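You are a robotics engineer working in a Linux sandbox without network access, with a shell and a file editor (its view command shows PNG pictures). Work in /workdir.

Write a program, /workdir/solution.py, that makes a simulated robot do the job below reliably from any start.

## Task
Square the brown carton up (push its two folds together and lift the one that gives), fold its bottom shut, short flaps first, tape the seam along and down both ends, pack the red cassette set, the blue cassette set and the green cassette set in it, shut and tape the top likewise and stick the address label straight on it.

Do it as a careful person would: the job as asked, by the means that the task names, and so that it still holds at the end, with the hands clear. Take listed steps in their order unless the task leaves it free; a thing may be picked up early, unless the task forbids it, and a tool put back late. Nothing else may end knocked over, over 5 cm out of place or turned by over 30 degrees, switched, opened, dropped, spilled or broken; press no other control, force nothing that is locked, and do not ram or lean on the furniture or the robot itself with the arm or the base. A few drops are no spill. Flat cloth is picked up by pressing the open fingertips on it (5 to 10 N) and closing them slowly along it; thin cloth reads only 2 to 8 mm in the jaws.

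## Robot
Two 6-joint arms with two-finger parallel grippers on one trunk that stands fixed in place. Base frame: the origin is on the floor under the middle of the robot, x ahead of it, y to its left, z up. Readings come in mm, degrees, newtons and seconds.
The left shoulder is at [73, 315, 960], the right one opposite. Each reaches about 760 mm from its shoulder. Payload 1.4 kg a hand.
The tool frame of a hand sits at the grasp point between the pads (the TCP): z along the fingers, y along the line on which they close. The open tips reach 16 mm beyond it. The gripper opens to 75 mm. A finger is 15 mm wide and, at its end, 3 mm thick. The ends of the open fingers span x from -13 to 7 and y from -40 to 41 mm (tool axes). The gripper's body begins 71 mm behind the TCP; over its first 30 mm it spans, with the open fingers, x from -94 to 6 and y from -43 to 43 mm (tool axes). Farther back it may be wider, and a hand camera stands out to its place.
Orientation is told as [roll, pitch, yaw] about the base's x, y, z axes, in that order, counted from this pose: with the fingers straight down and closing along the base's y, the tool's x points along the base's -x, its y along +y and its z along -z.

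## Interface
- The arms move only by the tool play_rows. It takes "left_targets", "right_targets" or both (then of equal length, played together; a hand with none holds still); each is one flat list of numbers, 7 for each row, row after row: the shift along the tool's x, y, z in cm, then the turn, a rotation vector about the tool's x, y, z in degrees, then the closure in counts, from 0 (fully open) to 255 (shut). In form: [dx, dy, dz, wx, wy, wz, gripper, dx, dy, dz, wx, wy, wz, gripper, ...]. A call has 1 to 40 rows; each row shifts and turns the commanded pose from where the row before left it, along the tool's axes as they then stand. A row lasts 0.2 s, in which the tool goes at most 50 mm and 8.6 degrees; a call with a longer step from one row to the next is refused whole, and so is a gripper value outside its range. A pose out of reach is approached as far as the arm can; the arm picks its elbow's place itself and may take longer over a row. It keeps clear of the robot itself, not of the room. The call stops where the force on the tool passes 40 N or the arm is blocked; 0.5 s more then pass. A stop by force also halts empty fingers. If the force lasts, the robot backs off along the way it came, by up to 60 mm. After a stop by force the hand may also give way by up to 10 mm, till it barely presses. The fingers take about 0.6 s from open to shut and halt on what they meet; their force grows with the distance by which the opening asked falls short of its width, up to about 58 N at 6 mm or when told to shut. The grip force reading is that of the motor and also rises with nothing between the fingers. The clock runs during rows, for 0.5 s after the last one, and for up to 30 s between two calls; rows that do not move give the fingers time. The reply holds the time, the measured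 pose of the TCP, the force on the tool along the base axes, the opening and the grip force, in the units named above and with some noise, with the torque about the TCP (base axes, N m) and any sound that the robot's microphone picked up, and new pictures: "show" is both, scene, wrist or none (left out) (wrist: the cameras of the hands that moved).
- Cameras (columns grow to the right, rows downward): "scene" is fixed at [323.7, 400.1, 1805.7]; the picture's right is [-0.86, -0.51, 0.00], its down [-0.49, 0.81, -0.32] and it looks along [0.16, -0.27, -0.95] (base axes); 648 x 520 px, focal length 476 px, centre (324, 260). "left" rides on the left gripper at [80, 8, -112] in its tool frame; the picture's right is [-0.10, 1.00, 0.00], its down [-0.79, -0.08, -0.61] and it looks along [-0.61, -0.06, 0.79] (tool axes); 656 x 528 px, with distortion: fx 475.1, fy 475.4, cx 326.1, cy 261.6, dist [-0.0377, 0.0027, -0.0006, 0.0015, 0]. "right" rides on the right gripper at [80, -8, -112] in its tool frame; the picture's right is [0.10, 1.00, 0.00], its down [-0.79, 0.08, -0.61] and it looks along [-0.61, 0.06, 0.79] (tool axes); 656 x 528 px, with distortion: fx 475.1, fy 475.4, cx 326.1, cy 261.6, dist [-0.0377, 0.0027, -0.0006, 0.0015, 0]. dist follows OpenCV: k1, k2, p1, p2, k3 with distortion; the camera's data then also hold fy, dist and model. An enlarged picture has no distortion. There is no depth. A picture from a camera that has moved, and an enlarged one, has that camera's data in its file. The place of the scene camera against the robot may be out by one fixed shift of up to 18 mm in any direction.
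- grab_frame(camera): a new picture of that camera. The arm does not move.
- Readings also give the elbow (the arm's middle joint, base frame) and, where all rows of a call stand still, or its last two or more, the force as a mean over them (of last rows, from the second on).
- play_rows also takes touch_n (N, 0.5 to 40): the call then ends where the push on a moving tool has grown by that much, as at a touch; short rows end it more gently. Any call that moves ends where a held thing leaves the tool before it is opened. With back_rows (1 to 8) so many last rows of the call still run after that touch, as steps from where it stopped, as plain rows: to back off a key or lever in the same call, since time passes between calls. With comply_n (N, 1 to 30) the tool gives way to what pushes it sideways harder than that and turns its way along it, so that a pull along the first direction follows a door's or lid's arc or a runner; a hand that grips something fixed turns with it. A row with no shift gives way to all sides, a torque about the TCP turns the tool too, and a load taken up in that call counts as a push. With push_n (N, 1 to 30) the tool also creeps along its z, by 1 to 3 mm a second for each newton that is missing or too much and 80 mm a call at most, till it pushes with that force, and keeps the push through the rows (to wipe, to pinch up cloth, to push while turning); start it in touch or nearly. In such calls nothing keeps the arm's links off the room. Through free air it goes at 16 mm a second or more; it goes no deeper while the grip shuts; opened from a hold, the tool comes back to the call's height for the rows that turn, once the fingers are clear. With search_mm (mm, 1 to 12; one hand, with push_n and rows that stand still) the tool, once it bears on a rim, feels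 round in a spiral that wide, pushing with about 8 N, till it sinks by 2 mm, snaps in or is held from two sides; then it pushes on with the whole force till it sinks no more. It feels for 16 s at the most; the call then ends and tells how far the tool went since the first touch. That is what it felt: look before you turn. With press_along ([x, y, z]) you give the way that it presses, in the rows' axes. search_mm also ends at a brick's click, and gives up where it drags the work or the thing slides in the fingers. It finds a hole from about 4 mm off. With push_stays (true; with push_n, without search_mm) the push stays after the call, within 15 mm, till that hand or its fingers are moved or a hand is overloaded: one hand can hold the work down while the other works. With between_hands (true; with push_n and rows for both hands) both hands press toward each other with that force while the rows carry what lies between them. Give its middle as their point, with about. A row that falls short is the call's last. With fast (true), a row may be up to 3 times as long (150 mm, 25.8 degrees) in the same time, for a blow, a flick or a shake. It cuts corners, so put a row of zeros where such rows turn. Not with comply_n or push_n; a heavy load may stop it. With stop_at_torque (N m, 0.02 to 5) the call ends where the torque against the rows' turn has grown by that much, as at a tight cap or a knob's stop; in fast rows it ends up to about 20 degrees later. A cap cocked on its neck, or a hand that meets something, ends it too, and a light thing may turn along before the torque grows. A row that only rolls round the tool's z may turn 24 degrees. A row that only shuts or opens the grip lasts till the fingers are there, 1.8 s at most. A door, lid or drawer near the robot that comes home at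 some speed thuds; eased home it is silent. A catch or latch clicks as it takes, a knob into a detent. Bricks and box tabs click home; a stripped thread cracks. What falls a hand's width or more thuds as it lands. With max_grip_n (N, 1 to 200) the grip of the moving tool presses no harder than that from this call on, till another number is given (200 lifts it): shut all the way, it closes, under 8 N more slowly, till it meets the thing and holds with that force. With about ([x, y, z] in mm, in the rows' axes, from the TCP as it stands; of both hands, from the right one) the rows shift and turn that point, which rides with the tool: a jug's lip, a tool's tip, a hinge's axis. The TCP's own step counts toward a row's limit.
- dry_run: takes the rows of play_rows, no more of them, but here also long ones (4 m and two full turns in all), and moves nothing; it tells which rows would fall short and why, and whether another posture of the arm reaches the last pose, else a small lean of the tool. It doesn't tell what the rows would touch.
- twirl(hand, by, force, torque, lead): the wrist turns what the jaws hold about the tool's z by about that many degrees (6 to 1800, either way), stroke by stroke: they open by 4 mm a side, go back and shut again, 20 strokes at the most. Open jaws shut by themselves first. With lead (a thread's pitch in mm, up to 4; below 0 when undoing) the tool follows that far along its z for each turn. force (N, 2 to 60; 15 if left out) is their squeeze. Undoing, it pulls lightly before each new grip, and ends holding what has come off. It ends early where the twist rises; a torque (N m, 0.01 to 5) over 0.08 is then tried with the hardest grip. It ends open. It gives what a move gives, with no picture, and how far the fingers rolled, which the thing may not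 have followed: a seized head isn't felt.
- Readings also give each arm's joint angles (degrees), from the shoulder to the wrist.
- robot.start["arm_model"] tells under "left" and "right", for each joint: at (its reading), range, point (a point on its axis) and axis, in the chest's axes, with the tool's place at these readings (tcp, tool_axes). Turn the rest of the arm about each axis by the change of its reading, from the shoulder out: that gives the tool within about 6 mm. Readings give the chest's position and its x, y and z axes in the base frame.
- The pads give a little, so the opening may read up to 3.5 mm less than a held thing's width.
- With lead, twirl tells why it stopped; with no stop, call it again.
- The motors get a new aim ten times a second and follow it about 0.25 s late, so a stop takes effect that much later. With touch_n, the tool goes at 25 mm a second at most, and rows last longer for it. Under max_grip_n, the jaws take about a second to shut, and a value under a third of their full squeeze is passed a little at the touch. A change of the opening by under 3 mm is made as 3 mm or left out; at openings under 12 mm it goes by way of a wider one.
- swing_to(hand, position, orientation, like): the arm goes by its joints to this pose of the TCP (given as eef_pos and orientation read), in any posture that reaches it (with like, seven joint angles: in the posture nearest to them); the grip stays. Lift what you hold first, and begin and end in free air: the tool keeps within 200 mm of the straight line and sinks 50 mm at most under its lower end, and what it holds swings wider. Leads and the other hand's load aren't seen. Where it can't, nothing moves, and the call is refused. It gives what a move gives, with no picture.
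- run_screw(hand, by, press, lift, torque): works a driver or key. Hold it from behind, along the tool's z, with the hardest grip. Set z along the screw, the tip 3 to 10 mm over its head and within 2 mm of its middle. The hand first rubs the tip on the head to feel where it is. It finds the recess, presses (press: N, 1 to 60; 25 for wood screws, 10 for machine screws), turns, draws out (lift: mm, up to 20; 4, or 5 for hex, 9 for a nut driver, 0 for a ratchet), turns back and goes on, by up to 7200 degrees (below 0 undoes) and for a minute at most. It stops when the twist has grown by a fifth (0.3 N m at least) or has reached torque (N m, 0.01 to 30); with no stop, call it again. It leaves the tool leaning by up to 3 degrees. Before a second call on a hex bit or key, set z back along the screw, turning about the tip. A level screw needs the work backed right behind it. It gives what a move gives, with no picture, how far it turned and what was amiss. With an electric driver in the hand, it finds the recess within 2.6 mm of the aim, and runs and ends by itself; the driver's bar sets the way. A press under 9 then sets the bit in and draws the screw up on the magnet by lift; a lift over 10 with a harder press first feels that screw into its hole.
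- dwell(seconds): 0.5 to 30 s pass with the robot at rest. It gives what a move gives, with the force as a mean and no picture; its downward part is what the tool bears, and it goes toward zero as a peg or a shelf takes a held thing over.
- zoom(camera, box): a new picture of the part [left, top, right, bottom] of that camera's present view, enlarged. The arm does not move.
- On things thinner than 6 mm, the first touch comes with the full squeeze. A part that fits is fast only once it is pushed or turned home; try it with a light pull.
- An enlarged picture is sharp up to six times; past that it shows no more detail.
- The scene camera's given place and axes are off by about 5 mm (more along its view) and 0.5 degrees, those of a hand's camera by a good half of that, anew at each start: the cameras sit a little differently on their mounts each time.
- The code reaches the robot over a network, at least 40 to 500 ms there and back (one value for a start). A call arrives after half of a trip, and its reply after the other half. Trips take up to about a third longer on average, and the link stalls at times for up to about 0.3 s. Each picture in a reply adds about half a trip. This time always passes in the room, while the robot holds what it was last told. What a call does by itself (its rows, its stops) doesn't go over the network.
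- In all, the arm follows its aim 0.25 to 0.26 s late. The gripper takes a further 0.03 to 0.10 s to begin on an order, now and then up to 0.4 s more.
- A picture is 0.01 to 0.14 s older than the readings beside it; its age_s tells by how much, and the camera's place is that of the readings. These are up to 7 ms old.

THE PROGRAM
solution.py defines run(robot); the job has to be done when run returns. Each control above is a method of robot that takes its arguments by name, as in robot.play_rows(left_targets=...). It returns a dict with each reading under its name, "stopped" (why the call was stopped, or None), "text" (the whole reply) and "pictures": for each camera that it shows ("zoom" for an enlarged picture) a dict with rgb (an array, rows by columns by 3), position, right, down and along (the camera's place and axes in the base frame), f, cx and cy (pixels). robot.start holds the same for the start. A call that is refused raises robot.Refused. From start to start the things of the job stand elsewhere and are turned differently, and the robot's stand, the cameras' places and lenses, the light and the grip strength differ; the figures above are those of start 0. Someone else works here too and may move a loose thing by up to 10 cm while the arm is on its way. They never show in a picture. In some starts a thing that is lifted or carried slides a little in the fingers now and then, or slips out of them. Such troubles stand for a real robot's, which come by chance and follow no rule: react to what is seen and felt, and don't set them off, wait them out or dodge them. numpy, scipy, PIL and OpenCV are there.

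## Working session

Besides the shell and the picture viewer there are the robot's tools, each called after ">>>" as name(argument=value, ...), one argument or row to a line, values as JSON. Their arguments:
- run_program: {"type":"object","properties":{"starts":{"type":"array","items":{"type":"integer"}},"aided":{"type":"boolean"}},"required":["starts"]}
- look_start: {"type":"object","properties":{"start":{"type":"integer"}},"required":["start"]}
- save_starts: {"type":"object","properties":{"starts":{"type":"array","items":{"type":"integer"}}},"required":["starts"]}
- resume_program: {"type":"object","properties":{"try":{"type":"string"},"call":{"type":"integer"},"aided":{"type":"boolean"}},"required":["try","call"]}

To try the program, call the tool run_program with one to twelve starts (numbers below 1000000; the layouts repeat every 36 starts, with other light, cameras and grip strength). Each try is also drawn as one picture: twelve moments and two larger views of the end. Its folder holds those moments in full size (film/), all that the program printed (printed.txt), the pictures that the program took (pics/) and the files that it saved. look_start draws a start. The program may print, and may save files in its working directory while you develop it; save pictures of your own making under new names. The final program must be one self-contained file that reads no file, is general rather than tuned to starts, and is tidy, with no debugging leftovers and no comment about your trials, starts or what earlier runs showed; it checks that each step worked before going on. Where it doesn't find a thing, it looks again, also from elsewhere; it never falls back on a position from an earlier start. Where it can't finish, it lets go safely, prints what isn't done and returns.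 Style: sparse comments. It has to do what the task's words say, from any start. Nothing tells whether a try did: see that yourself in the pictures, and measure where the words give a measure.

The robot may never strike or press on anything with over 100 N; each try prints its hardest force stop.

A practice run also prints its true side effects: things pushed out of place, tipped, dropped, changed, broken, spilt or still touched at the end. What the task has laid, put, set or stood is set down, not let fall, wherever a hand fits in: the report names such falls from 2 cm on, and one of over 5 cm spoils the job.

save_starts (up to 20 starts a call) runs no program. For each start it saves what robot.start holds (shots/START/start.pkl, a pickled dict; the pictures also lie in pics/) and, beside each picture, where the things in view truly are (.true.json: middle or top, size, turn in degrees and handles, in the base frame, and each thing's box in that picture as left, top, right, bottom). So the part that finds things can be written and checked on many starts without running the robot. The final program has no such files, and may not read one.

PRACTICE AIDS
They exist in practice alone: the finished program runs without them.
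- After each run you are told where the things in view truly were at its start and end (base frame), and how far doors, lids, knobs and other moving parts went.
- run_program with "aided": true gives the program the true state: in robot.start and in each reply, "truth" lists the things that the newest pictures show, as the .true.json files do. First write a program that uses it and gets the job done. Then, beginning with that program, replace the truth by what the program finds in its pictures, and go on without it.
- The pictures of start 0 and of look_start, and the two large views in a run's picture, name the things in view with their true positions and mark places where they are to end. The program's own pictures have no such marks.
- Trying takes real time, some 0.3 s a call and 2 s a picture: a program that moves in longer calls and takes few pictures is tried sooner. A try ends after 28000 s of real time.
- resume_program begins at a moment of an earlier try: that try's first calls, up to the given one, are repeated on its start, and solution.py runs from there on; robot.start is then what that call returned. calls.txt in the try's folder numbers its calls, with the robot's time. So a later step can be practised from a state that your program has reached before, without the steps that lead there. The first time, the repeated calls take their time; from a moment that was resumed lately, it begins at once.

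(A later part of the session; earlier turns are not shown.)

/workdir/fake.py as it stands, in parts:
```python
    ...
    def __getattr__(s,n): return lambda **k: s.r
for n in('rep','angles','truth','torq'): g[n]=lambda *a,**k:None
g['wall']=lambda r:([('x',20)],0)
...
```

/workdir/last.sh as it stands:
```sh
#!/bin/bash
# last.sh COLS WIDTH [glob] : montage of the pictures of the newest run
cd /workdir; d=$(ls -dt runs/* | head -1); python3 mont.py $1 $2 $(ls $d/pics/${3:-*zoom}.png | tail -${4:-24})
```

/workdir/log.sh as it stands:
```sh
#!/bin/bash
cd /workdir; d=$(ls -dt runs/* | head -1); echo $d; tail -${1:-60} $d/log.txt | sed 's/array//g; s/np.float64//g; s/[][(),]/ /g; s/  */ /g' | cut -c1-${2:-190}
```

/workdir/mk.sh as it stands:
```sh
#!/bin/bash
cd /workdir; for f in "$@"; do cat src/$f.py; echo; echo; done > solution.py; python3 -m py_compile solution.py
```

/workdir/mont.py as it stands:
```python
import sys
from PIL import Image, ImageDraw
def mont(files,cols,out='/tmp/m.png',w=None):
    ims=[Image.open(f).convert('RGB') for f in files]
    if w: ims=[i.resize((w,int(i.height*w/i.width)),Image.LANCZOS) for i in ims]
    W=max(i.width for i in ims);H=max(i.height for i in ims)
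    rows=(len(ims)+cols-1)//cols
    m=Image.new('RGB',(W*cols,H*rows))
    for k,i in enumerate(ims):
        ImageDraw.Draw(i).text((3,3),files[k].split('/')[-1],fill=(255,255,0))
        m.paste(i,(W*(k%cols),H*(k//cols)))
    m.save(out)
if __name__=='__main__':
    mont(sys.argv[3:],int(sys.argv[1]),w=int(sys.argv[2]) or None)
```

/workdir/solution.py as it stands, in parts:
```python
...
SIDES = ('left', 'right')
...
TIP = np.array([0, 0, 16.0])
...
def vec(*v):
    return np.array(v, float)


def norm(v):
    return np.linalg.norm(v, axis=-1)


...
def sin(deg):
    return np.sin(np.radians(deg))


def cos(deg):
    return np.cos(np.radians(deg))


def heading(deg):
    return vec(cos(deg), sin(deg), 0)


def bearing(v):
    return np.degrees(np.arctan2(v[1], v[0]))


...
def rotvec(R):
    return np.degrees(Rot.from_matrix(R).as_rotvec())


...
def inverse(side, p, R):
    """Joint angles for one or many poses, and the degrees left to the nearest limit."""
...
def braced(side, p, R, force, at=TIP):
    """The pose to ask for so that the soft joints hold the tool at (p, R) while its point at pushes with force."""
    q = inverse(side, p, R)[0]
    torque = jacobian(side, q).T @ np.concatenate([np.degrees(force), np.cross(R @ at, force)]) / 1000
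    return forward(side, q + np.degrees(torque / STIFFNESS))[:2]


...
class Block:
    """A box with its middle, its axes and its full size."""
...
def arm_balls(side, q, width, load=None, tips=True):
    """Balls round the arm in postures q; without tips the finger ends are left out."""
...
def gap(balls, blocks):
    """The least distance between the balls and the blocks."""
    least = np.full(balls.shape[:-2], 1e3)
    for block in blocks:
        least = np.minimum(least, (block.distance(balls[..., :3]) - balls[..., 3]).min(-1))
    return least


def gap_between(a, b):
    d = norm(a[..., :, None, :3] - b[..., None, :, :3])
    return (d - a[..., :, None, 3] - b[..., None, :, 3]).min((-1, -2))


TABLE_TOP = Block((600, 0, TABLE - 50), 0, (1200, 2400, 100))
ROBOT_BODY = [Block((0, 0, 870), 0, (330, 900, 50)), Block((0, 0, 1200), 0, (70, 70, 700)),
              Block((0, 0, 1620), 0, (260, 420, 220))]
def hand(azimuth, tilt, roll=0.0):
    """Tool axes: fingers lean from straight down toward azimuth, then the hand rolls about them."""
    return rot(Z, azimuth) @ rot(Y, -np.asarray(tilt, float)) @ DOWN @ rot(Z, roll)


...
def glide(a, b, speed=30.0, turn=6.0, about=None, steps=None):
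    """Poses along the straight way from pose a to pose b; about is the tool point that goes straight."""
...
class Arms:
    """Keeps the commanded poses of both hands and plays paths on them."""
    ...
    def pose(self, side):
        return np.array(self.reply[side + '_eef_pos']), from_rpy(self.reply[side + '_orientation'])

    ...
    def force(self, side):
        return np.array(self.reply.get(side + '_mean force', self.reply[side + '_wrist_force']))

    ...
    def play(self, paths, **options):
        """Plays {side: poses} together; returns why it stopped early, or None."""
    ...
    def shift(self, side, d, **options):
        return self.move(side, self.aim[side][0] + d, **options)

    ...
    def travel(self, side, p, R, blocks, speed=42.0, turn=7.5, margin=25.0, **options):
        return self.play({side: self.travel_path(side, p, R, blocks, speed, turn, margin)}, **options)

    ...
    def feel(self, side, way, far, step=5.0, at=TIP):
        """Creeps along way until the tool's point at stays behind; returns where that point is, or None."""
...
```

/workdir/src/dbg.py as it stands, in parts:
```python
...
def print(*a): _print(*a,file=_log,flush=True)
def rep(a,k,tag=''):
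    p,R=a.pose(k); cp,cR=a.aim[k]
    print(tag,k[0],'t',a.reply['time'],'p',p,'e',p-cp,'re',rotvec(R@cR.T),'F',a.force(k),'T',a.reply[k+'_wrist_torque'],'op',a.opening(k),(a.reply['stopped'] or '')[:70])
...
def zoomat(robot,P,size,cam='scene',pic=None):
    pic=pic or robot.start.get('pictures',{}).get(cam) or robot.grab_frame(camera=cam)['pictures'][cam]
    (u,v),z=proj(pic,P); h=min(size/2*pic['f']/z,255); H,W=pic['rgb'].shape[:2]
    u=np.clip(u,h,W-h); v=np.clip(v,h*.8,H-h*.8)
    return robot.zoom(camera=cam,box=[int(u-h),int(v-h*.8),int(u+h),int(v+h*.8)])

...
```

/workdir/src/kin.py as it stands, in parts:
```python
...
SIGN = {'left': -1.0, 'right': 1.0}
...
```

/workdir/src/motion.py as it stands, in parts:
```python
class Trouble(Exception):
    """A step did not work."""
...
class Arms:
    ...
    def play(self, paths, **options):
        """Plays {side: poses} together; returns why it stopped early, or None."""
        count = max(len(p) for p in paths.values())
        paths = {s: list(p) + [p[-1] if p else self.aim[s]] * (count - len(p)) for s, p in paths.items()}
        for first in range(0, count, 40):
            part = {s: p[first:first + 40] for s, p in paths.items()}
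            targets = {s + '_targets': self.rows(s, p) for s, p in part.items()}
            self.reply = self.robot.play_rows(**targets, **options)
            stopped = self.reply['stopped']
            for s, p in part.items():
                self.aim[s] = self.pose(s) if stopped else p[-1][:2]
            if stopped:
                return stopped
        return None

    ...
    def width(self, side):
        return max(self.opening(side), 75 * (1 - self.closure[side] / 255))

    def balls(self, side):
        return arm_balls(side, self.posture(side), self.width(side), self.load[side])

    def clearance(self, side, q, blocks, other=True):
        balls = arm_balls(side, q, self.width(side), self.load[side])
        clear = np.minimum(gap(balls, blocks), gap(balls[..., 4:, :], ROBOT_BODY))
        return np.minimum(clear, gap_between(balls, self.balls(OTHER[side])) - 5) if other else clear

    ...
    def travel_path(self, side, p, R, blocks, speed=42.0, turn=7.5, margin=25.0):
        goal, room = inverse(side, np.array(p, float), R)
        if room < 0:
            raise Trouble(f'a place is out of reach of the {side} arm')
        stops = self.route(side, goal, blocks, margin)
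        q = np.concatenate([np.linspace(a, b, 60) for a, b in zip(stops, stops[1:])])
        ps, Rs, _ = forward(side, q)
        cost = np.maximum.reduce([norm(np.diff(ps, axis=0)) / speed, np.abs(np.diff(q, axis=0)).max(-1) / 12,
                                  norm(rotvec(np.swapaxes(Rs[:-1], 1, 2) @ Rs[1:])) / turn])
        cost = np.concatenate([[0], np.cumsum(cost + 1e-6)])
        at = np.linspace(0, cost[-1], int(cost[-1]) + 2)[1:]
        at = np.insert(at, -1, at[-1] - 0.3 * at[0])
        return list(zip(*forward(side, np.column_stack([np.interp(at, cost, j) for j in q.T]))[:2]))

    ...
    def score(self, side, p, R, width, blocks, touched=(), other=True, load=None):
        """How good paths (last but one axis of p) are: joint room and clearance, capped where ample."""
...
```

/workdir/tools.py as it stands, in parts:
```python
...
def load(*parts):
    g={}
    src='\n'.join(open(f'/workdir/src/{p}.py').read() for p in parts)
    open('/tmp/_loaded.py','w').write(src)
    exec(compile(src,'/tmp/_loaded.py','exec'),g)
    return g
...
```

```bash
cd /workdir; cat >> src/dbg.py <<'E'
def ang(r):
    d={t['name'].replace('brown carton ',''):t['now'] for t in r.get('truth',[]) if 'now' in t}
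    w=[min(v,180-v) if False else (v if k[0] in 'lr' else 180-v) for k,v in d.items() if 'wall' in k]
    f=' '.join(k[0].upper()+k.split()[1][0]+':%d'%round(v) for k,v in sorted(d.items(),key=lambda kv:kv[0].split()[1]+kv[0]) if 'flap' in k and abs(v)>=1)
    return 'W',w[0] if w else None,f,[(t['centre'],t['yaw'],t['tilt']) for t in r.get('truth',[]) if t['name']=='brown carton']
def go(a,spec,look=False,tag='',speed=20,turn=5,rest=0,**kw):
    paths={}
    gs={s:braced(s,t-R@TIP,R,np.array(F,float)*np.ones(3)) for s,(t,R,F) in spec.items()}
    n=max(len(glide(a.aim[s],g,speed,turn,TIP)) for s,g in gs.items())
    paths={s:glide(a.aim[s],g,about=TIP,steps=n)+[g]*rest for s,g in gs.items()}
    a.play(paths,**({'show':'scene'} if look else {}),**kw)
    if look or tag!='': print(tag,*(ang(a.reply) if look else ()),*[('F',a.force(s).round(),'e',(a.pose(s)[0]+a.pose(s)[1]@TIP-t).round().tolist(),int(norm(rotvec(a.pose(s)[1]@R.T)))) for s,(t,R,F) in spec.items()],a.reply['stopped'] or '')
E
cat > src/x1.py <<'E'
OB=[Block((334,405,776),-81,(112,37,72)),Block((346,212,776),174,(112,37,72)),Block((508,344,776),-116,(112,37,72)),Block((325,-416,777),-71,(120,140,76)),Block((570,-400,769),-79,(307,125,58)),Block((850,50,873),-94,(420,193,265)),Block((489,1,746),-88,(340,240,14))]
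def run(robot):
    a=Arms(robot)
    c=vec(487,71,740); u=heading(-88); v=np.cross(Z,u); A=c-u*100
    P=lambda uu,vv,z=0: A+u*uu+v*vv+Z*z
    az=bearing(v); B=OB+[TABLE_TOP]
    a.closure={s:255 for s in SIDES}
    L=lambda t: hand(az,t,-90)
    RP=hand(az+70,25,60)
    a.travel('right',P(180,10,60)-RP@TIP,RP,B); a.shift('right',-Z*37,speed=15)
    t=a.feel('right',-Z,25); print('pin',t); t=P(180,10,12) if t is None else t
    a.travel('left',P(115,-135,50)-L(30)@TIP,L(30),B); a.shift('left',-Z*38,speed=15); rep(a,'left')
    t=a.feel('left',-Z,25); rep(a,'left'); z0=0 if t is None else t[2]-740+2; print('z0',z0)
    for k,(vv,z,tau,F,look) in enumerate([(-135,6.5,30,0,0),(-108,6.5,30,0,1),(-98,32,30,0,1),(-88,32,48,0,0),(-92,3,48,-10,1)]):
        go(a,{'left':(P(115,vv,z0+z),L(tau),Z*F)},look,k,speed=8)
        if look: zoomat(robot,P(115,-110,10),200)
    a.shift('right',Z*50)
    RR=hand(bearing(-u),50,90)
    a.travel('right',P(360,-25,40)-RR@TIP,RR,B); a.shift('right',-Z*28,speed=15)
    t=a.feel('right',-Z,25,step=4); rep(a,'right'); z1=0 if t is None else t[2]-740+1
    go(a,{'right':(P(360,-25,z1),RR,0)}); go(a,{'right':(P(322,-25,z1),RR,0)},True,'under',speed=8)
    for th in(10,20,30,45,30,15,0,45,60,90,75,60,45,90,110,90,70,110,130,110,90,70):
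        r=u*cos(th)+Z*sin(th); n=u*sin(th)-Z*cos(th)
        path=glide(a.aim['right'],(P(200,-25,z1+4)+r*120+n*6-RR@TIP,RR),15)
        a.play({'right':path},show='scene'); print(th,*ang(a.reply),a.force('right'),a.reply['stopped'] or '')
        if th in (130,): zoomat(robot,P(150,0,60),450)
        if a.reply['stopped']: break
    zoomat(robot,P(150,0,60),450)
E
sed -i "s/^for n in('rep'/g['ang']=lambda r:()\nfor n in('rep'/" fake.py
./mk.sh kin space motion dbg x1; python3 fake.py 13; python3 - <<'E'
import sys; sys.path.insert(0,'/workdir')
g={}; exec(open('/workdir/solution.py').read(),g); globals().update(g)
c=vec(487,71,740); u=heading(-88); v=np.cross(Z,u); A=c-u*100
P=lambda uu,vv,z=0: A+u*uu+v*vv+Z*z
import builtins
for roll in(90,-90):
  for t in(30,48):
    R=hand(2,t,roll); q,room=inverse('left',P(115,-92,3)-R@TIP,R); b=arm_balls('left',q,0,tips=False)
    R2=hand(72,25,60); q2,room2=inverse('right',P(180,10,12)-R2@TIP,R2)
    builtins.print(roll,t,q,room,gap(b,OB[:-1]+[TABLE_TOP]),gap(b[4:],ROBOT_BODY),gap_between(b,arm_balls('right',q2,0)),room2)
E
```

```text
90 30 [ 50.1  40.7 111.7   8.1 113.2 -41.9] 63.31759423687819 30.007041555162118 102.23314918024175 19.99626203895916 23.447461404970227
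90 48 [ 55.7  43.6 122.2 -16.4 128.9 -43.4] 49.077399323630004 20.718630733326222 38.61084933192265 38.37862725499252 23.447461404970227
-90 30 [ 40.4  31.7 130.8  -5.6 109.7 128.3] -10.288891689742997 30.00704155516189 93.40732199138094 37.33589193693973 23.447461404970227
-90 48 [ 46.3  37.7 141.8 -35.9 123.7 126.9] -8.917751769054718 20.718630733325995 25.82193695548395 69.52779508921428 23.447461404970227Traceback (most recent call last):
  File "/workdir/fake.py", line 29, in <module>
    g['run'](Fake(sys.argv[1]))
    ~~~~~~~~^^^^^^^^^^^^^^^^^^^
  File "solution.py", line 426, in run
    a.travel('left',P(115,-135,50)-L(30)@TIP,L(30),B); a.shift('left',-Z*38,speed=15); rep(a,'left')
    ~~~~~~~~^^^^^^^^^^^^^^^^^^^^^^^^^^^^^^^^^^^^^^^^^
  File "solution.py", line 341, in travel
    return self.play({side: self.travel_path(side, p, R, blocks, speed, turn, margin)}, **options)
                            ~~~~~~~~~~~~~~~~^^^^^^^^^^^^^^^^^^^^^^^^^^^^^^^^^^^^^^^^^
  File "solution.py", line 329, in travel_path
    raise Trouble(f'a place is out of reach of the {side} arm')
Trouble: a place is out of reach of the left arm
```

```bash
cd /workdir; sed -i 's/L=lambda t: hand(az,t,-90)/L=lambda t: hand(az,t,90)/; s/RP=hand(az+70,25,60)/RP=hand(az+60,30,30)/; s/RR=hand(bearing(-u),50,90)/RR=hand(bearing(-u)-15,50,-90)/' src/x1.py; ./mk.sh kin space motion dbg x1; python3 fake.py 13
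```

```text
Traceback (most recent call last):
  File "/workdir/fake.py", line 29, in <module>
    g['run'](Fake(sys.argv[1]))
    ~~~~~~~~^^^^^^^^^^^^^^^^^^^
  File "solution.py", line 433, in run
    a.travel('right',P(360,-25,40)-RR@TIP,RR,B); a.shift('right',-Z*28,speed=15)
    ~~~~~~~~^^^^^^^^^^^^^^^^^^^^^^^^^^^^^^^^^^^
  File "solution.py", line 341, in travel
    return self.play({side: self.travel_path(side, p, R, blocks, speed, turn, margin)}, **options)
                            ~~~~~~~~~~~~~~~~^^^^^^^^^^^^^^^^^^^^^^^^^^^^^^^^^^^^^^^^^
  File "solution.py", line 329, in travel_path
    raise Trouble(f'a place is out of reach of the {side} arm')
Trouble: a place is out of reach of the right arm
```

```bash
cd /workdir; sed -i 's/RR=hand(bearing(-u)-15,50,-90)/RR=hand(bearing(-u)-15,48,90)/' src/x1.py; ./mk.sh kin space motion dbg x1; python3 fake.py 13
```

```text
(no output)
```

>>> run_program(
  starts=[13],
  aided=true,
)

```text
start 13: the program ran to its end; ended at 60 s after 49 calls; force stops 0; side effects: post carton left bottom is still touched; picture: runs/023_start13/film.png
truly, at the start (base frame, mm): brown carton middle [487.0, 71.0, 742.0], turned -88.0 degrees; cassette set middle [334.0, 405.0, 776.0], turned -81.0 degrees; brown carton inside top [444.0, 70.0, 813.0], turned -88.0 degrees; cassette set middle [346.0, 212.0, 776.0], turned 174.0 degrees; cassette set middle [508.0, 344.0, 776.0], turned -116.0 degrees; address label middle [305.0, -424.0, 815.0], turned -71.0 degrees; brown carton back bottom flap middle [408.0, -72.0, 751.0], turned to 0.0 degrees (shut 90.0, open 0.0); brown carton front bottom flap middle [403.0, 68.0, 742.0], turned to 0.0 degrees (shut 90.0, open 0.0); brown carton left bottom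 flap middle [406.0, 98.0, 748.0], turned to 0.0 degrees (shut 90.0, open 0.0); brown carton back wall middle [492.0, -68.0, 751.0], turned to 178.0 degrees (shut 90.0, open 0.0); brown carton left wall middle [485.0, 102.0, 748.0], turned to 2.0 degrees (shut 90.0, open 0.0); brown carton back top flap middle [576.0, -65.0, 751.0], turned to 0.0 degrees (shut 90.0, open 0.0); brown carton front top flap middle [570.0, 75.0, 742.0], turned to 0.0 degrees (shut 90.0, open 0.0); brown carton left top flap middle [565.0, 105.0, 748.0], turned to 0.0 degrees (shut 90.0, open 0.0); label feeder middle [330.0, -416.0, 777.0], turned -71.0 degrees
truly, at the end (base frame, mm): brown carton middle [499.0, 80.0, 742.0], turned -90.0 degrees; cassette set middle [334.0, 405.0, 776.0], turned -81.0 degrees; brown carton inside top [457.0, 80.0, 813.0], turned -90.0 degrees; cassette set middle [346.0, 212.0, 776.0], turned 174.0 degrees; cassette set middle [508.0, 344.0, 776.0], turned -116.0 degrees; address label middle [305.0, -424.0, 815.0], turned -71.0 degrees; brown carton front bottom flap middle [415.0, 80.0, 742.0], turned to -0.0 degrees (shut 90.0, open 0.0); brown carton left bottom flap middle [419.0, 110.0, 748.0], turned to 0.5 degrees (shut 90.0, open 0.0); brown carton left wall middle [499.0, 110.0, 748.0], turned to 2.0 degrees (shut 90.0, open 0.0); brown carton back wall middle [500.0, -60.0, 751.0], turned to 178.0 degrees (shut 90.0, open 0.0); brown carton back bottom flap middle [416.0, -60.0, 751.0], turned to 0.0 degrees (shut 90.0, open 0.0); brown carton back top flap middle [584.0, -59.0, 750.0], turned to 0.1 degrees (shut 90.0, open 0.0); brown carton front top flap middle [583.0, 81.0, 742.0], turned to 0.2 degrees (shut 90.0, open 0.0); brown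 carton left top flap middle [579.0, 111.0, 748.0], turned to 0.1 degrees (shut 90.0, open 0.0); leaflet middle [754.0, -14.0, 873.0], turned -98.0 degrees; label feeder middle [330.0, -416.0, 777.0], turned -71.0 degrees
truly, parts that move: brown carton back bottom flap turns from 90 (shut) to 0 (open) degrees: 0 at the start, 0 to 0 on the way, 0 at the end; brown carton front bottom flap turns from 90 (shut) to 0 (open) degrees: 0 at the start, 0 to 0.1 on the way, -0 at the end; brown carton left bottom flap turns from 90 (shut) to 0 (open) degrees: 0 at the start, -0.6 to 0.5 on the way, 0.5 at the end; brown carton back wall turns from 90 (shut) to 0 (open) degrees: 178 at the start, 178 to 178 on the way, 178 at the end; brown carton left wall turns from 90 (shut) to 0 (open) degrees: 2 at the start, 2 to 2 on the way, 2 at the end; brown carton back top flap turns from 90 (shut) to 0 (open) degrees: 0 at the start, 0 to 0.1 on the way, 0.1 at the end; brown carton front top flap turns from 90 (shut) to 0 (open) degrees: 0 at the start, 0 to 0.2 on the way, 0.2 at the end; brown carton left top flap turns from 90 (shut) to 0 (open) degrees: 0 at the start, 0 to 0.1 on the way, 0.1 at the end
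```

```bash
cd /workdir; ./log.sh 50 | sed 's/\.0 / /g'
```

```text
runs/023_start13
pin 498.2 -7.4 759.4 
 l t 10 p 344.3 51.6 765.9 e -0.3 0.6 0. re -0.1 0.3 0.4 F -1.6 0.8 0.7 T 0 0.02 0.02 op 0 
 l t 12 p 344.6 52.5 760.3 e -0. 1.5 4.4 re 0.7 -0.5 0.4 F -5.5 1.5 10.5 T -0.12 0.05 -0.02 op 0 
z0 8.514962291764505
0 'F' 0. -1. -1. 'e' 1 2 -1 0 
1 W 2 492 73 742 -90 0 'F' -3. 1. 0. 'e' -5 4 -2 1 
2 W 2 497 75 742 -92 0 'F' -0. -0. -1. 'e' -1 -0 -3 0 
3 'F' -0. 0. 2. 'e' 0 -0 1 0 
4 W 2 497 75 742 -92 0 'F' -6. 0. 17. 'e' 2 3 6 1 
 r t 27.9 p 469.3 -198.2 753.4 e 0.9 3.1 6.7 re 1.8 -0.4 0.2 F 0.4 -0.4 4.8 T 0.02 -0.02 0.04 op 0 
under W 2 497 75 742 -92 0 'F' -1. -15. 10. 'e' -0 -10 0 1 
10 W 2 498 76 743 -91 0 3.4 -3.5 -6.2 
20 W 2 499 80 742 -90 0 0. -0.1 -0.5 
30 W 2 499 80 742 -90 0 1.9 -0.5 -0.8 
45 W 2 499 80 742 -90 0 0.5 -0.7 -0.4 
30 W 2 499 80 742 -90 0 -1.6 0.2 0.1 
15 W 2 499 80 742 -90 0 -0.9 0.4 0.7 
0 W 2 499 80 742 -90 0 -0.1 -1.1 6.7 
45 W 2 499 80 742 -90 0 -0.8 -0.4 -1. 
60 W 2 499 80 742 -90 0 1.3 0.3 -1.5 
90 W 2 499 80 742 -90 0 -0.8 0.4 -0.4 
75 W 2 499 80 742 -90 0 2. 0.3 0. 
60 W 2 499 80 742 -90 0 -1.6 1.2 0.3 
45 W 2 499 80 742 -90 0 0.7 -0.4 -1.2 
90 W 2 499 80 742 -90 0 0. -0.3 -0.1 
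110 W 2 499 80 742 -90 0 -1. 0.3 -0.8 
90 W 2 499 80 742 -90 0 1.2 0.1 -1. 
70 W 2 499 80 742 -90 0 -0.2 0.4 0.7 
110 W 2 499 80 742 -90 0 -1. -0.8 -0.2 
130 W 2 499 80 742 -90 0 -2. -0.5 1. 
110 W 2 499 80 742 -90 0 2.4 0.5 0. 
90 W 2 499 80 742 -90 0 0.8 1.1 -1.2 
70 W 2 499 80 742 -90 0 0.6 0.1 -0.1 
```

```bash
cd /workdir; ./last.sh 3 420 '*zoom' 4
```

```text
(no output)
```

View /tmp/m.png

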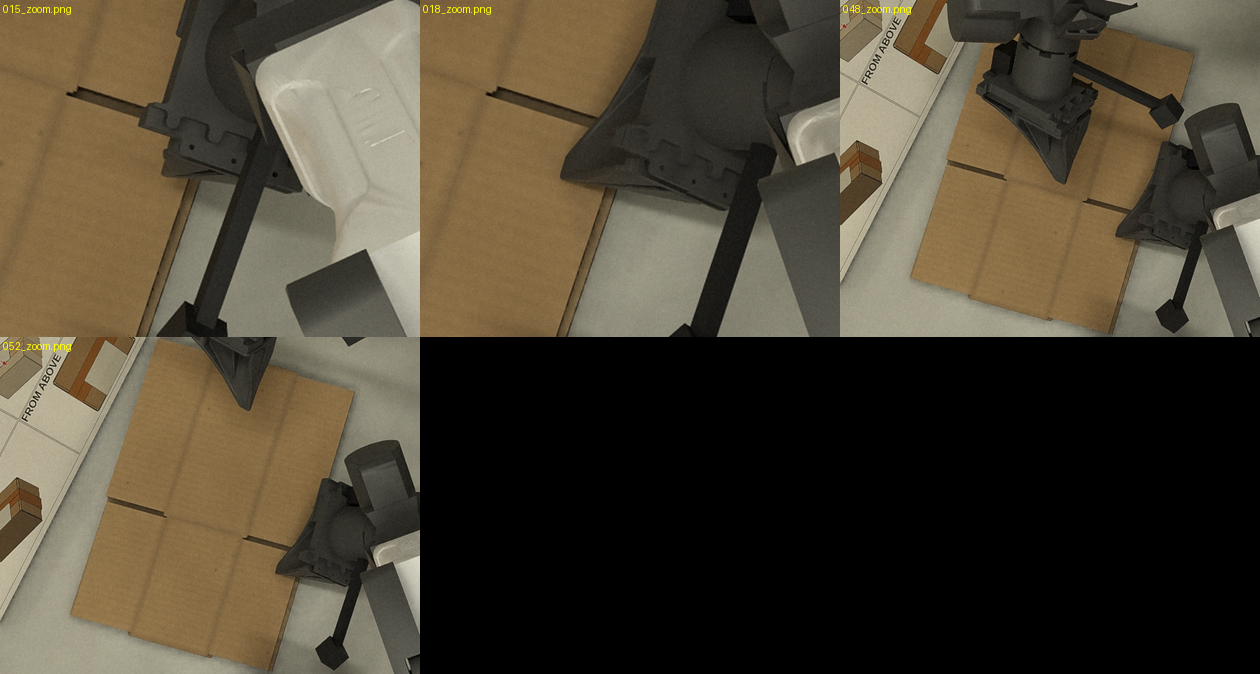

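```bash
cd /workdir; cat >> src/dbg.py <<'E'
def watch(a,s,T,azs,B,els=(10,15,20,25,30,35,40,50),ds=(170,210,250,300,350)):
    best=None
    for az in azs:
      for el in els:
        for d in ds:
          for off in(8,15,22):
            cam=T-d*(heading(az)*cos(el)-Z*sin(el)); R=hand(az,90-(el-off)-37.6,0)
            p=cam-R@vec(80,-8*SIGN[s],-112)
            if best is not None and el+d/20>=best[0]: continue
            if a.score(s,p[None,None],R[None,None],a.width(s),B)[0]>8: best=(el+d/20,p,R,az,el,d,off)
    print('watch',best[3:]); a.travel(s,best[1],best[2],B,show='wrist')
    return a.reply['pictures'][s]
E
cat > src/x1.py <<'E'
OB=[Block((334,405,776),-81,(112,37,72)),Block((346,212,776),174,(112,37,72)),Block((508,344,776),-116,(112,37,72)),Block((325,-416,777),-71,(120,140,76)),Block((570,-400,769),-79,(307,125,58)),Block((850,50,873),-94,(420,193,265)),Block((489,1,746),-88,(340,240,14))]
def run(robot):
    a=Arms(robot)
    c=vec(487,71,740); u=heading(-88); v=np.cross(Z,u); A=c-u*100
    P=lambda uu,vv,z=0: A+u*uu+v*vv+Z*z
    az=bearing(v); B=OB+[TABLE_TOP]
    a.closure={s:255 for s in SIDES}
    L=lambda t: hand(az,t,90)
    tau=14
    a.travel('left',P(115,-135,50)-L(tau)@TIP,L(tau),B); a.shift('left',-Z*36,speed=15)
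    pic=watch(a,'right',P(115,-120,5),(80,88),B,ds=(210,250,300))
    Zm=lambda: zoomat(robot,P(115,-118,8),70,'right',pic)
    t=a.feel('left',-Z,25); rep(a,'left'); z0=0 if t is None else t[2]-740+2; print('z0',z0); Zm()
    for k,(vv,z,tau,F,look) in enumerate([(-135,8,tau,0,0),(-112,8,tau,0,1),(-112,3,tau,-8,1),(-112,3,32,-12,1)]):
        go(a,{'left':(P(115,vv,z0+z),L(tau),Z*F)},look,k,speed=6,turn=3)
        if look: Zm()
    RR=hand(bearing(-u)-15,48,90)
    a.travel('right',P(365,-30,40)-RR@TIP,RR,B); a.shift('right',-Z*28,speed=15)
    t=a.feel('right',-Z,25,step=4); rep(a,'right'); z1=0 if t is None else t[2]-740+1
    go(a,{'right':(P(365,-30,z1),RR,0)}); go(a,{'right':(P(334,-30,z1),RR,0)},True,'under',speed=8)
    last=2
    for th in(10,20,30,15,2,30,45,60,45,30,15):
        path=[(P(200,-30,z1-1)+(u*cos(t)+Z*sin(t))*np.interp(t,[2,30],[134,128])+(u*sin(t)-Z*cos(t))*4-RR@TIP,RR) for t in np.linspace(last,th,5)[1:]]; last=th
        a.play({'right':path},show='scene'); print(th,*ang(a.reply),a.force('right'),a.force('left'),a.reply['stopped'] or '')
        if th in (20,60): zoomat(robot,P(150,0,60),450)
        if a.reply['stopped'] or (th==20 and ang(a.reply)[1]==2): break
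E
./mk.sh kin space motion dbg x1; sed -i "s/g\['ang'\]=lambda r:()/g['ang']=lambda r:(0,9)/" fake.py; python3 fake.py 13; head -3 log.txt
```

```text
watch (80, 10, 300, 8)
z0 0
0 ('F', array([ 0., -0., -0.]), 'e', [-0.0, -0.0, -0.0], 0) 
```

>>> run_program(
  starts=[13],
  aided=true,
)

```text
start 13: the program ran to its end; ended at 32 s after 26 calls; force stops 0; side effects: none; picture: runs/024_start13/film.png
truly, at the start (base frame, mm): brown carton middle [487.0, 71.0, 742.0], turned -88.0 degrees; cassette set middle [334.0, 405.0, 776.0], turned -81.0 degrees; brown carton inside top [444.0, 70.0, 813.0], turned -88.0 degrees; cassette set middle [346.0, 212.0, 776.0], turned 174.0 degrees; cassette set middle [508.0, 344.0, 776.0], turned -116.0 degrees; address label middle [305.0, -424.0, 815.0], turned -71.0 degrees; brown carton back bottom flap middle [408.0, -72.0, 751.0], turned to 0.0 degrees (shut 90.0, open 0.0); brown carton front bottom flap middle [403.0, 68.0, 742.0], turned to 0.0 degrees (shut 90.0, open 0.0); brown carton left bottom flap middle [406.0, 98.0, 748.0], turned to 0.0 degrees (shut 90.0, open 0.0); brown carton back wall middle [492.0, -68.0, 751.0], turned to 178.0 degrees (shut 90.0, open 0.0); brown carton left wall middle [485.0, 102.0, 748.0], turned to 2.0 degrees (shut 90.0, open 0.0); brown carton back top flap middle [576.0, -65.0, 751.0], turned to 0.0 degrees (shut 90.0, open 0.0); brown carton front top flap middle [570.0, 75.0, 742.0], turned to 0.0 degrees (shut 90.0, open 0.0); brown carton left top flap middle [565.0, 105.0, 748.0], turned to 0.0 degrees (shut 90.0, open 0.0); label feeder middle [330.0, -416.0, 777.0], turned -71.0 degrees
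truly, at the end (base frame, mm): brown carton middle [488.0, 81.0, 742.0], turned -89.0 degrees; cassette set middle [334.0, 405.0, 776.0], turned -81.0 degrees; brown carton inside top [446.0, 80.0, 813.0], turned -89.0 degrees; cassette set middle [346.0, 212.0, 776.0], turned 174.0 degrees; cassette set middle [508.0, 344.0, 776.0], turned -116.0 degrees; address label middle [305.0, -424.0, 815.0], turned -71.0 degrees; brown carton right wall middle [492.0, -89.0, 744.0], turned to 2.0 degrees (shut 90.0, open 0.0); brown carton right bottom flap middle [412.0, -91.0, 744.0], turned to -0.0 degrees (shut 90.0, open 0.0); brown carton back wall middle [491.0, -59.0, 751.0], turned to 178.0 degrees (shut 90.0, open 0.0); brown carton back bottom flap middle [408.0, -61.0, 751.0], turned to 0.0 degrees (shut 90.0, open 0.0); brown carton left bottom flap middle [408.0, 109.0, 748.0], turned to 0.0 degrees (shut 90.0, open 0.0); brown carton front bottom flap middle [404.0, 79.0, 742.0], turned to 0.0 degrees (shut 90.0, open 0.0); brown carton back top flap middle [575.0, -57.0, 751.0], turned to 0.0 degrees (shut 90.0, open 0.0); brown carton left wall middle [487.0, 111.0, 748.0], turned to 2.0 degrees (shut 90.0, open 0.0); brown carton left top flap middle [567.0, 113.0, 748.0], turned to 0.0 degrees (shut 90.0, open 0.0); brown carton front top flap middle [572.0, 83.0, 742.0], turned to 0.0 degrees (shut 90.0, open 0.0)
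truly, parts that move: brown carton back bottom flap turns from 90 (shut) to 0 (open) degrees: 0 at the start, 0 to 0 on the way, 0 at the end; brown carton front bottom flap turns from 90 (shut) to 0 (open) degrees: 0 at the start, 0 to 0 on the way, 0 at the end; brown carton left bottom flap turns from 90 (shut) to 0 (open) degrees: 0 at the start, 0 to 0 on the way, 0 at the end; brown carton back wall turns from 90 (shut) to 0 (open) degrees: 178 at the start, 178 to 178 on the way, 178 at the end; brown carton left wall turns from 90 (shut) to 0 (open) degrees: 2 at the start, 2 to 2 on the way, 2 at the end; brown carton back top flap turns from 90 (shut) to 0 (open) degrees: 0 at the start, 0 to 0 on the way, 0 at the end; brown carton front top flap turns from 90 (shut) to 0 (open) degrees: 0 at the start, 0 to 0 on the way, 0 at the end; brown carton left top flap turns from 90 (shut) to 0 (open) degrees: 0 at the start, 0 to 0 on the way, 0 at the end
```

```bash
cd /workdir; ./log.sh 50 | sed 's/\.0 / /g'; ./last.sh 3 420 '*zoom' 6
```

```text
runs/024_start13
watch 80 10 300 8 
 l t 12.9 p 365.6 109.3 891.8 e 16.9 58.1 147.3 re -12.8 6. 25.4 F -1.5 1.9 -0.2 T 0.04 0.01 0 op 0 
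z0 0
0 'F' -0. -1. -1. 'e' 17 60 145 29 
1 W 2 487 71 742 -88 0 'F' -1. 1. -1. 'e' 15 70 144 29 
2 W 2 487 71 742 -88 0 'F' 0. 0. 0. 'e' 9 65 140 29 
3 W 2 487 71 742 -88 0 'F' 2. -1. 0. 'e' -4 58 131 30 
 r t 26.9 p 465.9 -204.5 757. e 2.3 2. 6.3 re 0.7 -1.2 0.7 F -3.3 0. 8.2 T -0.74 -0.56 -0.23 op 0 
under W 2 488 79 742 -88 0 'F' 1. 0. -2. 'e' -2 0 -1 0 
10 W 2 488 81 742 -89 0 1.4 0.4 -0.6 0.3 -0.3 0.8 
20 W 2 488 81 742 -89 0 2.1 -0.5 -0.7 -0.1 0.1 0.2 
```

```bash
cd /workdir; head -8 runs/024_start13/calls.txt | cut -c1-420; python3 - <<'E'
import pickle
r=pickle.load(open('/workdir/shots/13/start.pkl','rb'))
print([k for k in r]); print(r['left_eef_pos'],r['right_eef_pos'])
E
```

```text
1 2.7 s play_rows
2 3.5 s play_rows
3 7.9 s play_rows
4 8.9 s play_rows
5 9.9 s play_rows
6 10.9 s play_rows
7 11.9 s play_rows
8 12.9 s play_rows
['stopped', 'text', 'time', 'left_eef_pos', 'left_orientation', 'left_wrist_force', 'left_wrist_torque', 'left_opening', 'left_grasp_force', 'left_joint angles', 'left_elbow', 'right_eef_pos', 'right_orientation', 'right_wrist_force', 'right_wrist_torque', 'right_opening', 'right_grasp_force', 'right_joint angles', 'right_elbow', 'chest position', 'chest axes', 'pictures', 'arm_model']
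[281.6, 178.3, 1020.4] [271.9, -27.1, 971.2]
```

View /workdir/runs/024_start13/film.png

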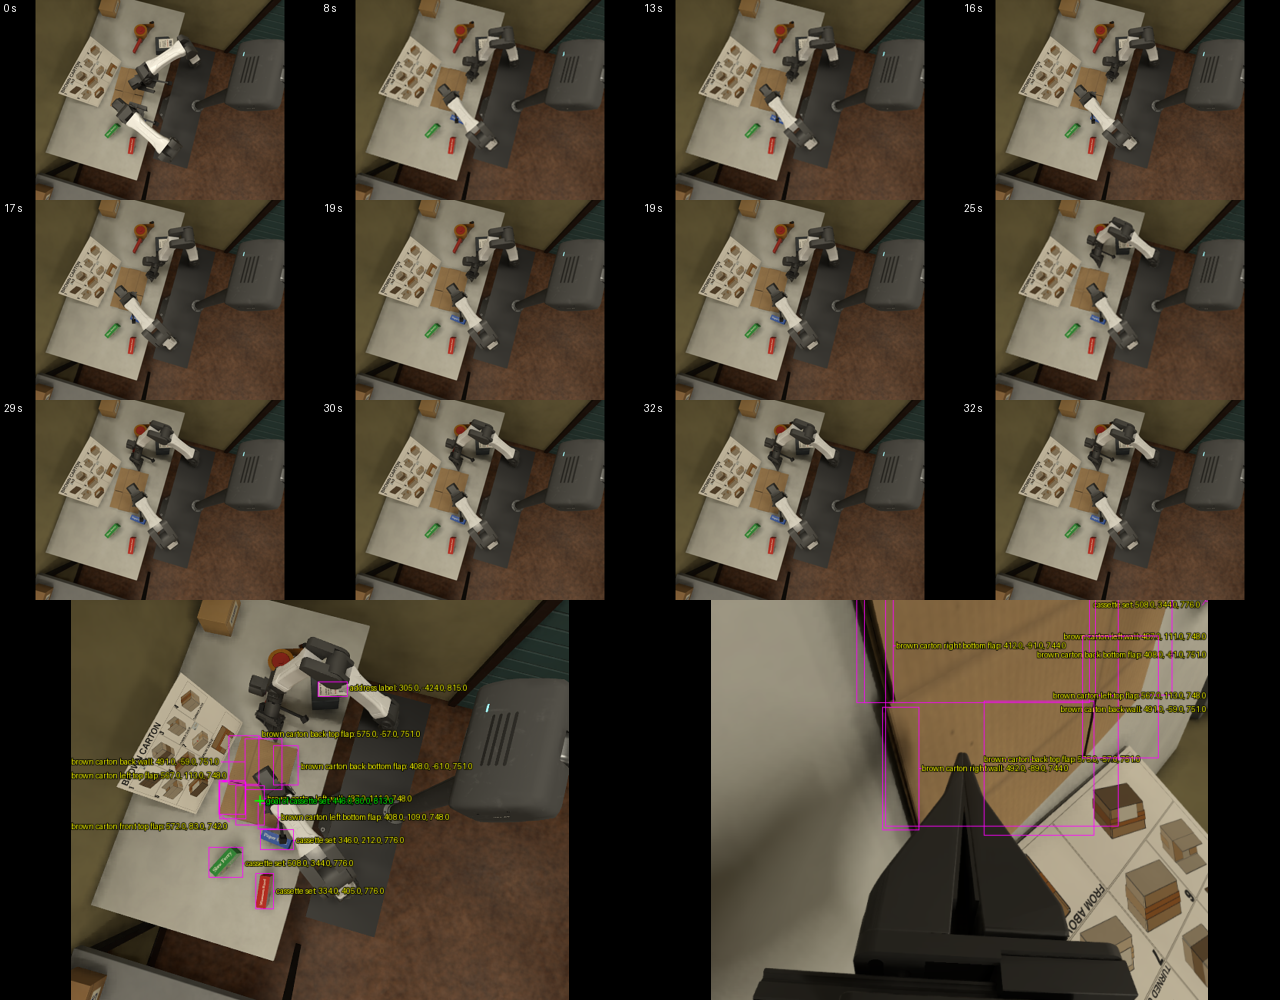

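```bash
cd /workdir; cat > src/x0.py <<'E'
OB=[Block((334,405,776),-81,(112,37,72)),Block((346,212,776),174,(112,37,72)),Block((508,344,776),-116,(112,37,72)),Block((325,-416,777),-71,(120,140,76)),Block((570,-400,769),-79,(307,125,58)),Block((850,50,873),-94,(420,193,265)),Block((489,1,746),-88,(340,240,14))]
def run(robot):
    a=Arms(robot)
    c=vec(487,71,740); u=heading(-88); v=np.cross(Z,u); A=c-u*100
    P=lambda uu,vv,z=0: A+u*uu+v*vv+Z*z
    az=bearing(v); B=OB+[TABLE_TOP]
    a.closure={s:255 for s in SIDES}
    R=hand(az,14,90)
    path=a.travel_path('left',P(115,-135,50)-R@TIP,R,B)
    print([int(gap_between(arm_balls('left',inverse('left',*p)[0],75),a.balls('right'))) for p in path])
    a.play({'left':path}); print(a.reply['text']); rep(a,'left')
E
./mk.sh kin space motion dbg x0; python3 fake.py 13 2>&1 | tail -1; head -1 log.txt
```

```text
[78, 71, 66, 61, 58, 54, 37, 12, 10, -10, -28, -31, -40, -43]
```

>>> run_program(
  starts=[13],
)

```text
start 13: the program ran to its end; ended at 3 s after 1 calls; force stops 0; side effects: none; picture: runs/025_start13/film.png
truly, at the start (base frame, mm): brown carton middle [487.0, 71.0, 742.0], turned -88.0 degrees; cassette set middle [334.0, 405.0, 776.0], turned -81.0 degrees; brown carton inside top [444.0, 70.0, 813.0], turned -88.0 degrees; cassette set middle [346.0, 212.0, 776.0], turned 174.0 degrees; cassette set middle [508.0, 344.0, 776.0], turned -116.0 degrees; address label middle [305.0, -424.0, 815.0], turned -71.0 degrees; brown carton back bottom flap middle [408.0, -72.0, 751.0], turned to 0.0 degrees (shut 90.0, open 0.0); brown carton front bottom flap middle [403.0, 68.0, 742.0], turned to 0.0 degrees (shut 90.0, open 0.0); brown carton left bottom flap middle [406.0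, 98.0, 748.0], turned to 0.0 degrees (shut 90.0, open 0.0); brown carton back wall middle [492.0, -68.0, 751.0], turned to 178.0 degrees (shut 90.0, open 0.0); brown carton left wall middle [485.0, 102.0, 748.0], turned to 2.0 degrees (shut 90.0, open 0.0); brown carton back top flap middle [576.0, -65.0, 751.0], turned to 0.0 degrees (shut 90.0, open 0.0); brown carton front top flap middle [570.0, 75.0, 742.0], turned to 0.0 degrees (shut 90.0, open 0.0); brown carton left top flap middle [565.0, 105.0, 748.0], turned to 0.0 degrees (shut 90.0, open 0.0); label feeder middle [330.0, -416.0, 777.0], turned -71.0 degrees
truly, at the end (base frame, mm): brown carton middle [487.0, 71.0, 742.0], turned -88.0 degrees; cassette set middle [334.0, 405.0, 776.0], turned -81.0 degrees; brown carton inside top [444.0, 70.0, 813.0], turned -88.0 degrees; cassette set middle [346.0, 212.0, 776.0], turned 174.0 degrees; cassette set middle [508.0, 344.0, 776.0], turned -116.0 degrees; address label middle [305.0, -424.0, 815.0], turned -71.0 degrees; brown carton left bottom flap middle [406.0, 98.0, 748.0], turned to 0.0 degrees (shut 90.0, open 0.0); brown carton front bottom flap middle [403.0, 68.0, 742.0], turned to 0.0 degrees (shut 90.0, open 0.0); brown carton left wall middle [485.0, 102.0, 748.0], turned to 2.0 degrees (shut 90.0, open 0.0); brown carton back bottom flap middle [408.0, -72.0, 751.0], turned to 0.0 degrees (shut 90.0, open 0.0); brown carton left top flap middle [565.0, 105.0, 748.0], turned to 0.0 degrees (shut 90.0, open 0.0); brown carton front top flap middle [570.0, 75.0, 742.0], turned to 0.0 degrees (shut 90.0, open 0.0); brown carton back wall middle [492.0, -68.0, 751.0], turned to 178.0 degrees (shut 90.0, open 0.0); brown carton back top flap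 middle [576.0, -65.0, 751.0], turned to 0.0 degrees (shut 90.0, open 0.0); leaflet middle [754.0, -14.0, 873.0], turned -98.0 degrees; label feeder middle [330.0, -416.0, 777.0], turned -71.0 degrees
truly, parts that move: brown carton back bottom flap turns from 90 (shut) to 0 (open) degrees: 0 at the start, 0 to 0 on the way, 0 at the end; brown carton front bottom flap turns from 90 (shut) to 0 (open) degrees: 0 at the start, 0 to 0 on the way, 0 at the end; brown carton left bottom flap turns from 90 (shut) to 0 (open) degrees: 0 at the start, 0 to 0 on the way, 0 at the end; brown carton back wall turns from 90 (shut) to 0 (open) degrees: 178 at the start, 178 to 178 on the way, 178 at the end; brown carton left wall turns from 90 (shut) to 0 (open) degrees: 2 at the start, 2 to 2 on the way, 2 at the end; brown carton back top flap turns from 90 (shut) to 0 (open) degrees: 0 at the start, 0 to 0 on the way, 0 at the end; brown carton front top flap turns from 90 (shut) to 0 (open) degrees: 0 at the start, 0 to 0 on the way, 0 at the end; brown carton left top flap turns from 90 (shut) to 0 (open) degrees: 0 at the start, 0 to 0 on the way, 0 at the end
```

```bash
cd /workdir; ./log.sh 40 600
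```

```text
runs/025_start13
 78 71 66 61 58 54 37 12 10 -10 -28 -31 -40 -43 
time: 2.9
left_eef_pos: 367.2 114.9 916.2 
left_orientation: 5.1 -11.1 -61.2 
left_wrist_force: -0.1 1.8 -1.0 
left_wrist_torque: 0.01 -0.02 -0.02 
left_opening: 0.0
left_grasp_force: 41.7
left_joint angles: 34.0 17.5 0.0 98.3 52.1 89.5 -26.6 
left_elbow: 141.7 244.2 1211.9 
left hand out of reach approached as far as the arm can: row 10 row 10: the arm would meet the other arm; short by 33.0 mm and 7.0 degrees 
right_eef_pos: 271.9 -27.1 971.2 
right_orientation: 0.5 0.0 0.3 
right_wrist_force: -0.7 -0.1 -0.5 
right_wrist_torque: 0.02 0.02 -0.01 
right_opening: 74.9
right_grasp_force: 0.2
right_joint angles: 46.7 22.4 0.0 79.7 77.6 89.6 46.4 
right_elbow: 143.1 -212.1 1204.0 
left joints allow a turn about the tool's z of: 0.0 -150.0 
chest position: -0.0 -0.0 960.0 
chest axes: 1.0 0.0 0.0 0.0 1.0 0.0 0.0 0.0 1.0 
 l t 2.9 p 367.2 114.9 916.2 e 18.5 63.7 110.7 re -13.1 5.7 25.8 F -0.1 1.8 -1. T 0.01 -0.02 -0.02 op 0.0 
```

```bash
cd /workdir
python3 - <<'E'
s=open('/workdir/src/motion.py').read()
s=s.replace("""            stopped = self.reply['stopped']
""","""            stopped = self.reply['stopped'] or ('out of reach' in self.reply['text'] and 'out of reach')
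""")
s=s.replace("""        if room < 0:
            raise Trouble(f'a place is out of reach of the {side} arm')
""","""        if room < 0 or self.clearance(side, goal, blocks) < -3:
            raise Trouble(f'the {side} arm cannot get to its place')
""")
s+='''
    def park(self, side, blocks):
        self.travel(side, vec(230, -SIGN[side] * 480, 1080), hand(-SIGN[side] * 30, 0), blocks)
'''
open('/workdir/src/motion.py','w').write(s)
s=open('/workdir/src/x1.py').read()
s=s.replace("    L=lambda","    a.park('right',B)\n    L=lambda")
open('/workdir/src/x1.py','w').write(s)
E
./mk.sh kin space motion dbg x1; python3 fake.py 13; head -1 log.txt
```

```text
Traceback (most recent call last):
  File "/workdir/fake.py", line 29, in <module>
    g['run'](Fake(sys.argv[1]))
    ~~~~~~~~^^^^^^^^^^^^^^^^^^^
  File "solution.py", line 437, in run
    a.park('right',B)
    ~~~~~~^^^^^^^^^^^
  File "solution.py", line 371, in park
    self.travel(side, vec(230, -SIGN[side] * 480, 1080), hand(-SIGN[side] * 30, 0), blocks)
    ~~~~~~~~~~~^^^^^^^^^^^^^^^^^^^^^^^^^^^^^^^^^^^^^^^^^^^^^^^^^^^^^^^^^^^^^^^^^^^^^^^^^^^^
  File "solution.py", line 341, in travel
    return self.play({side: self.travel_path(side, p, R, blocks, speed, turn, margin)}, **options)
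                            ~~~~~~~~~~~~~~~~^^^^^^^^^^^^^^^^^^^^^^^^^^^^^^^^^^^^^^^^^
  File "solution.py", line 329, in travel_path
    raise Trouble(f'the {side} arm cannot get to its place')
Trouble: the right arm cannot get to its place
```

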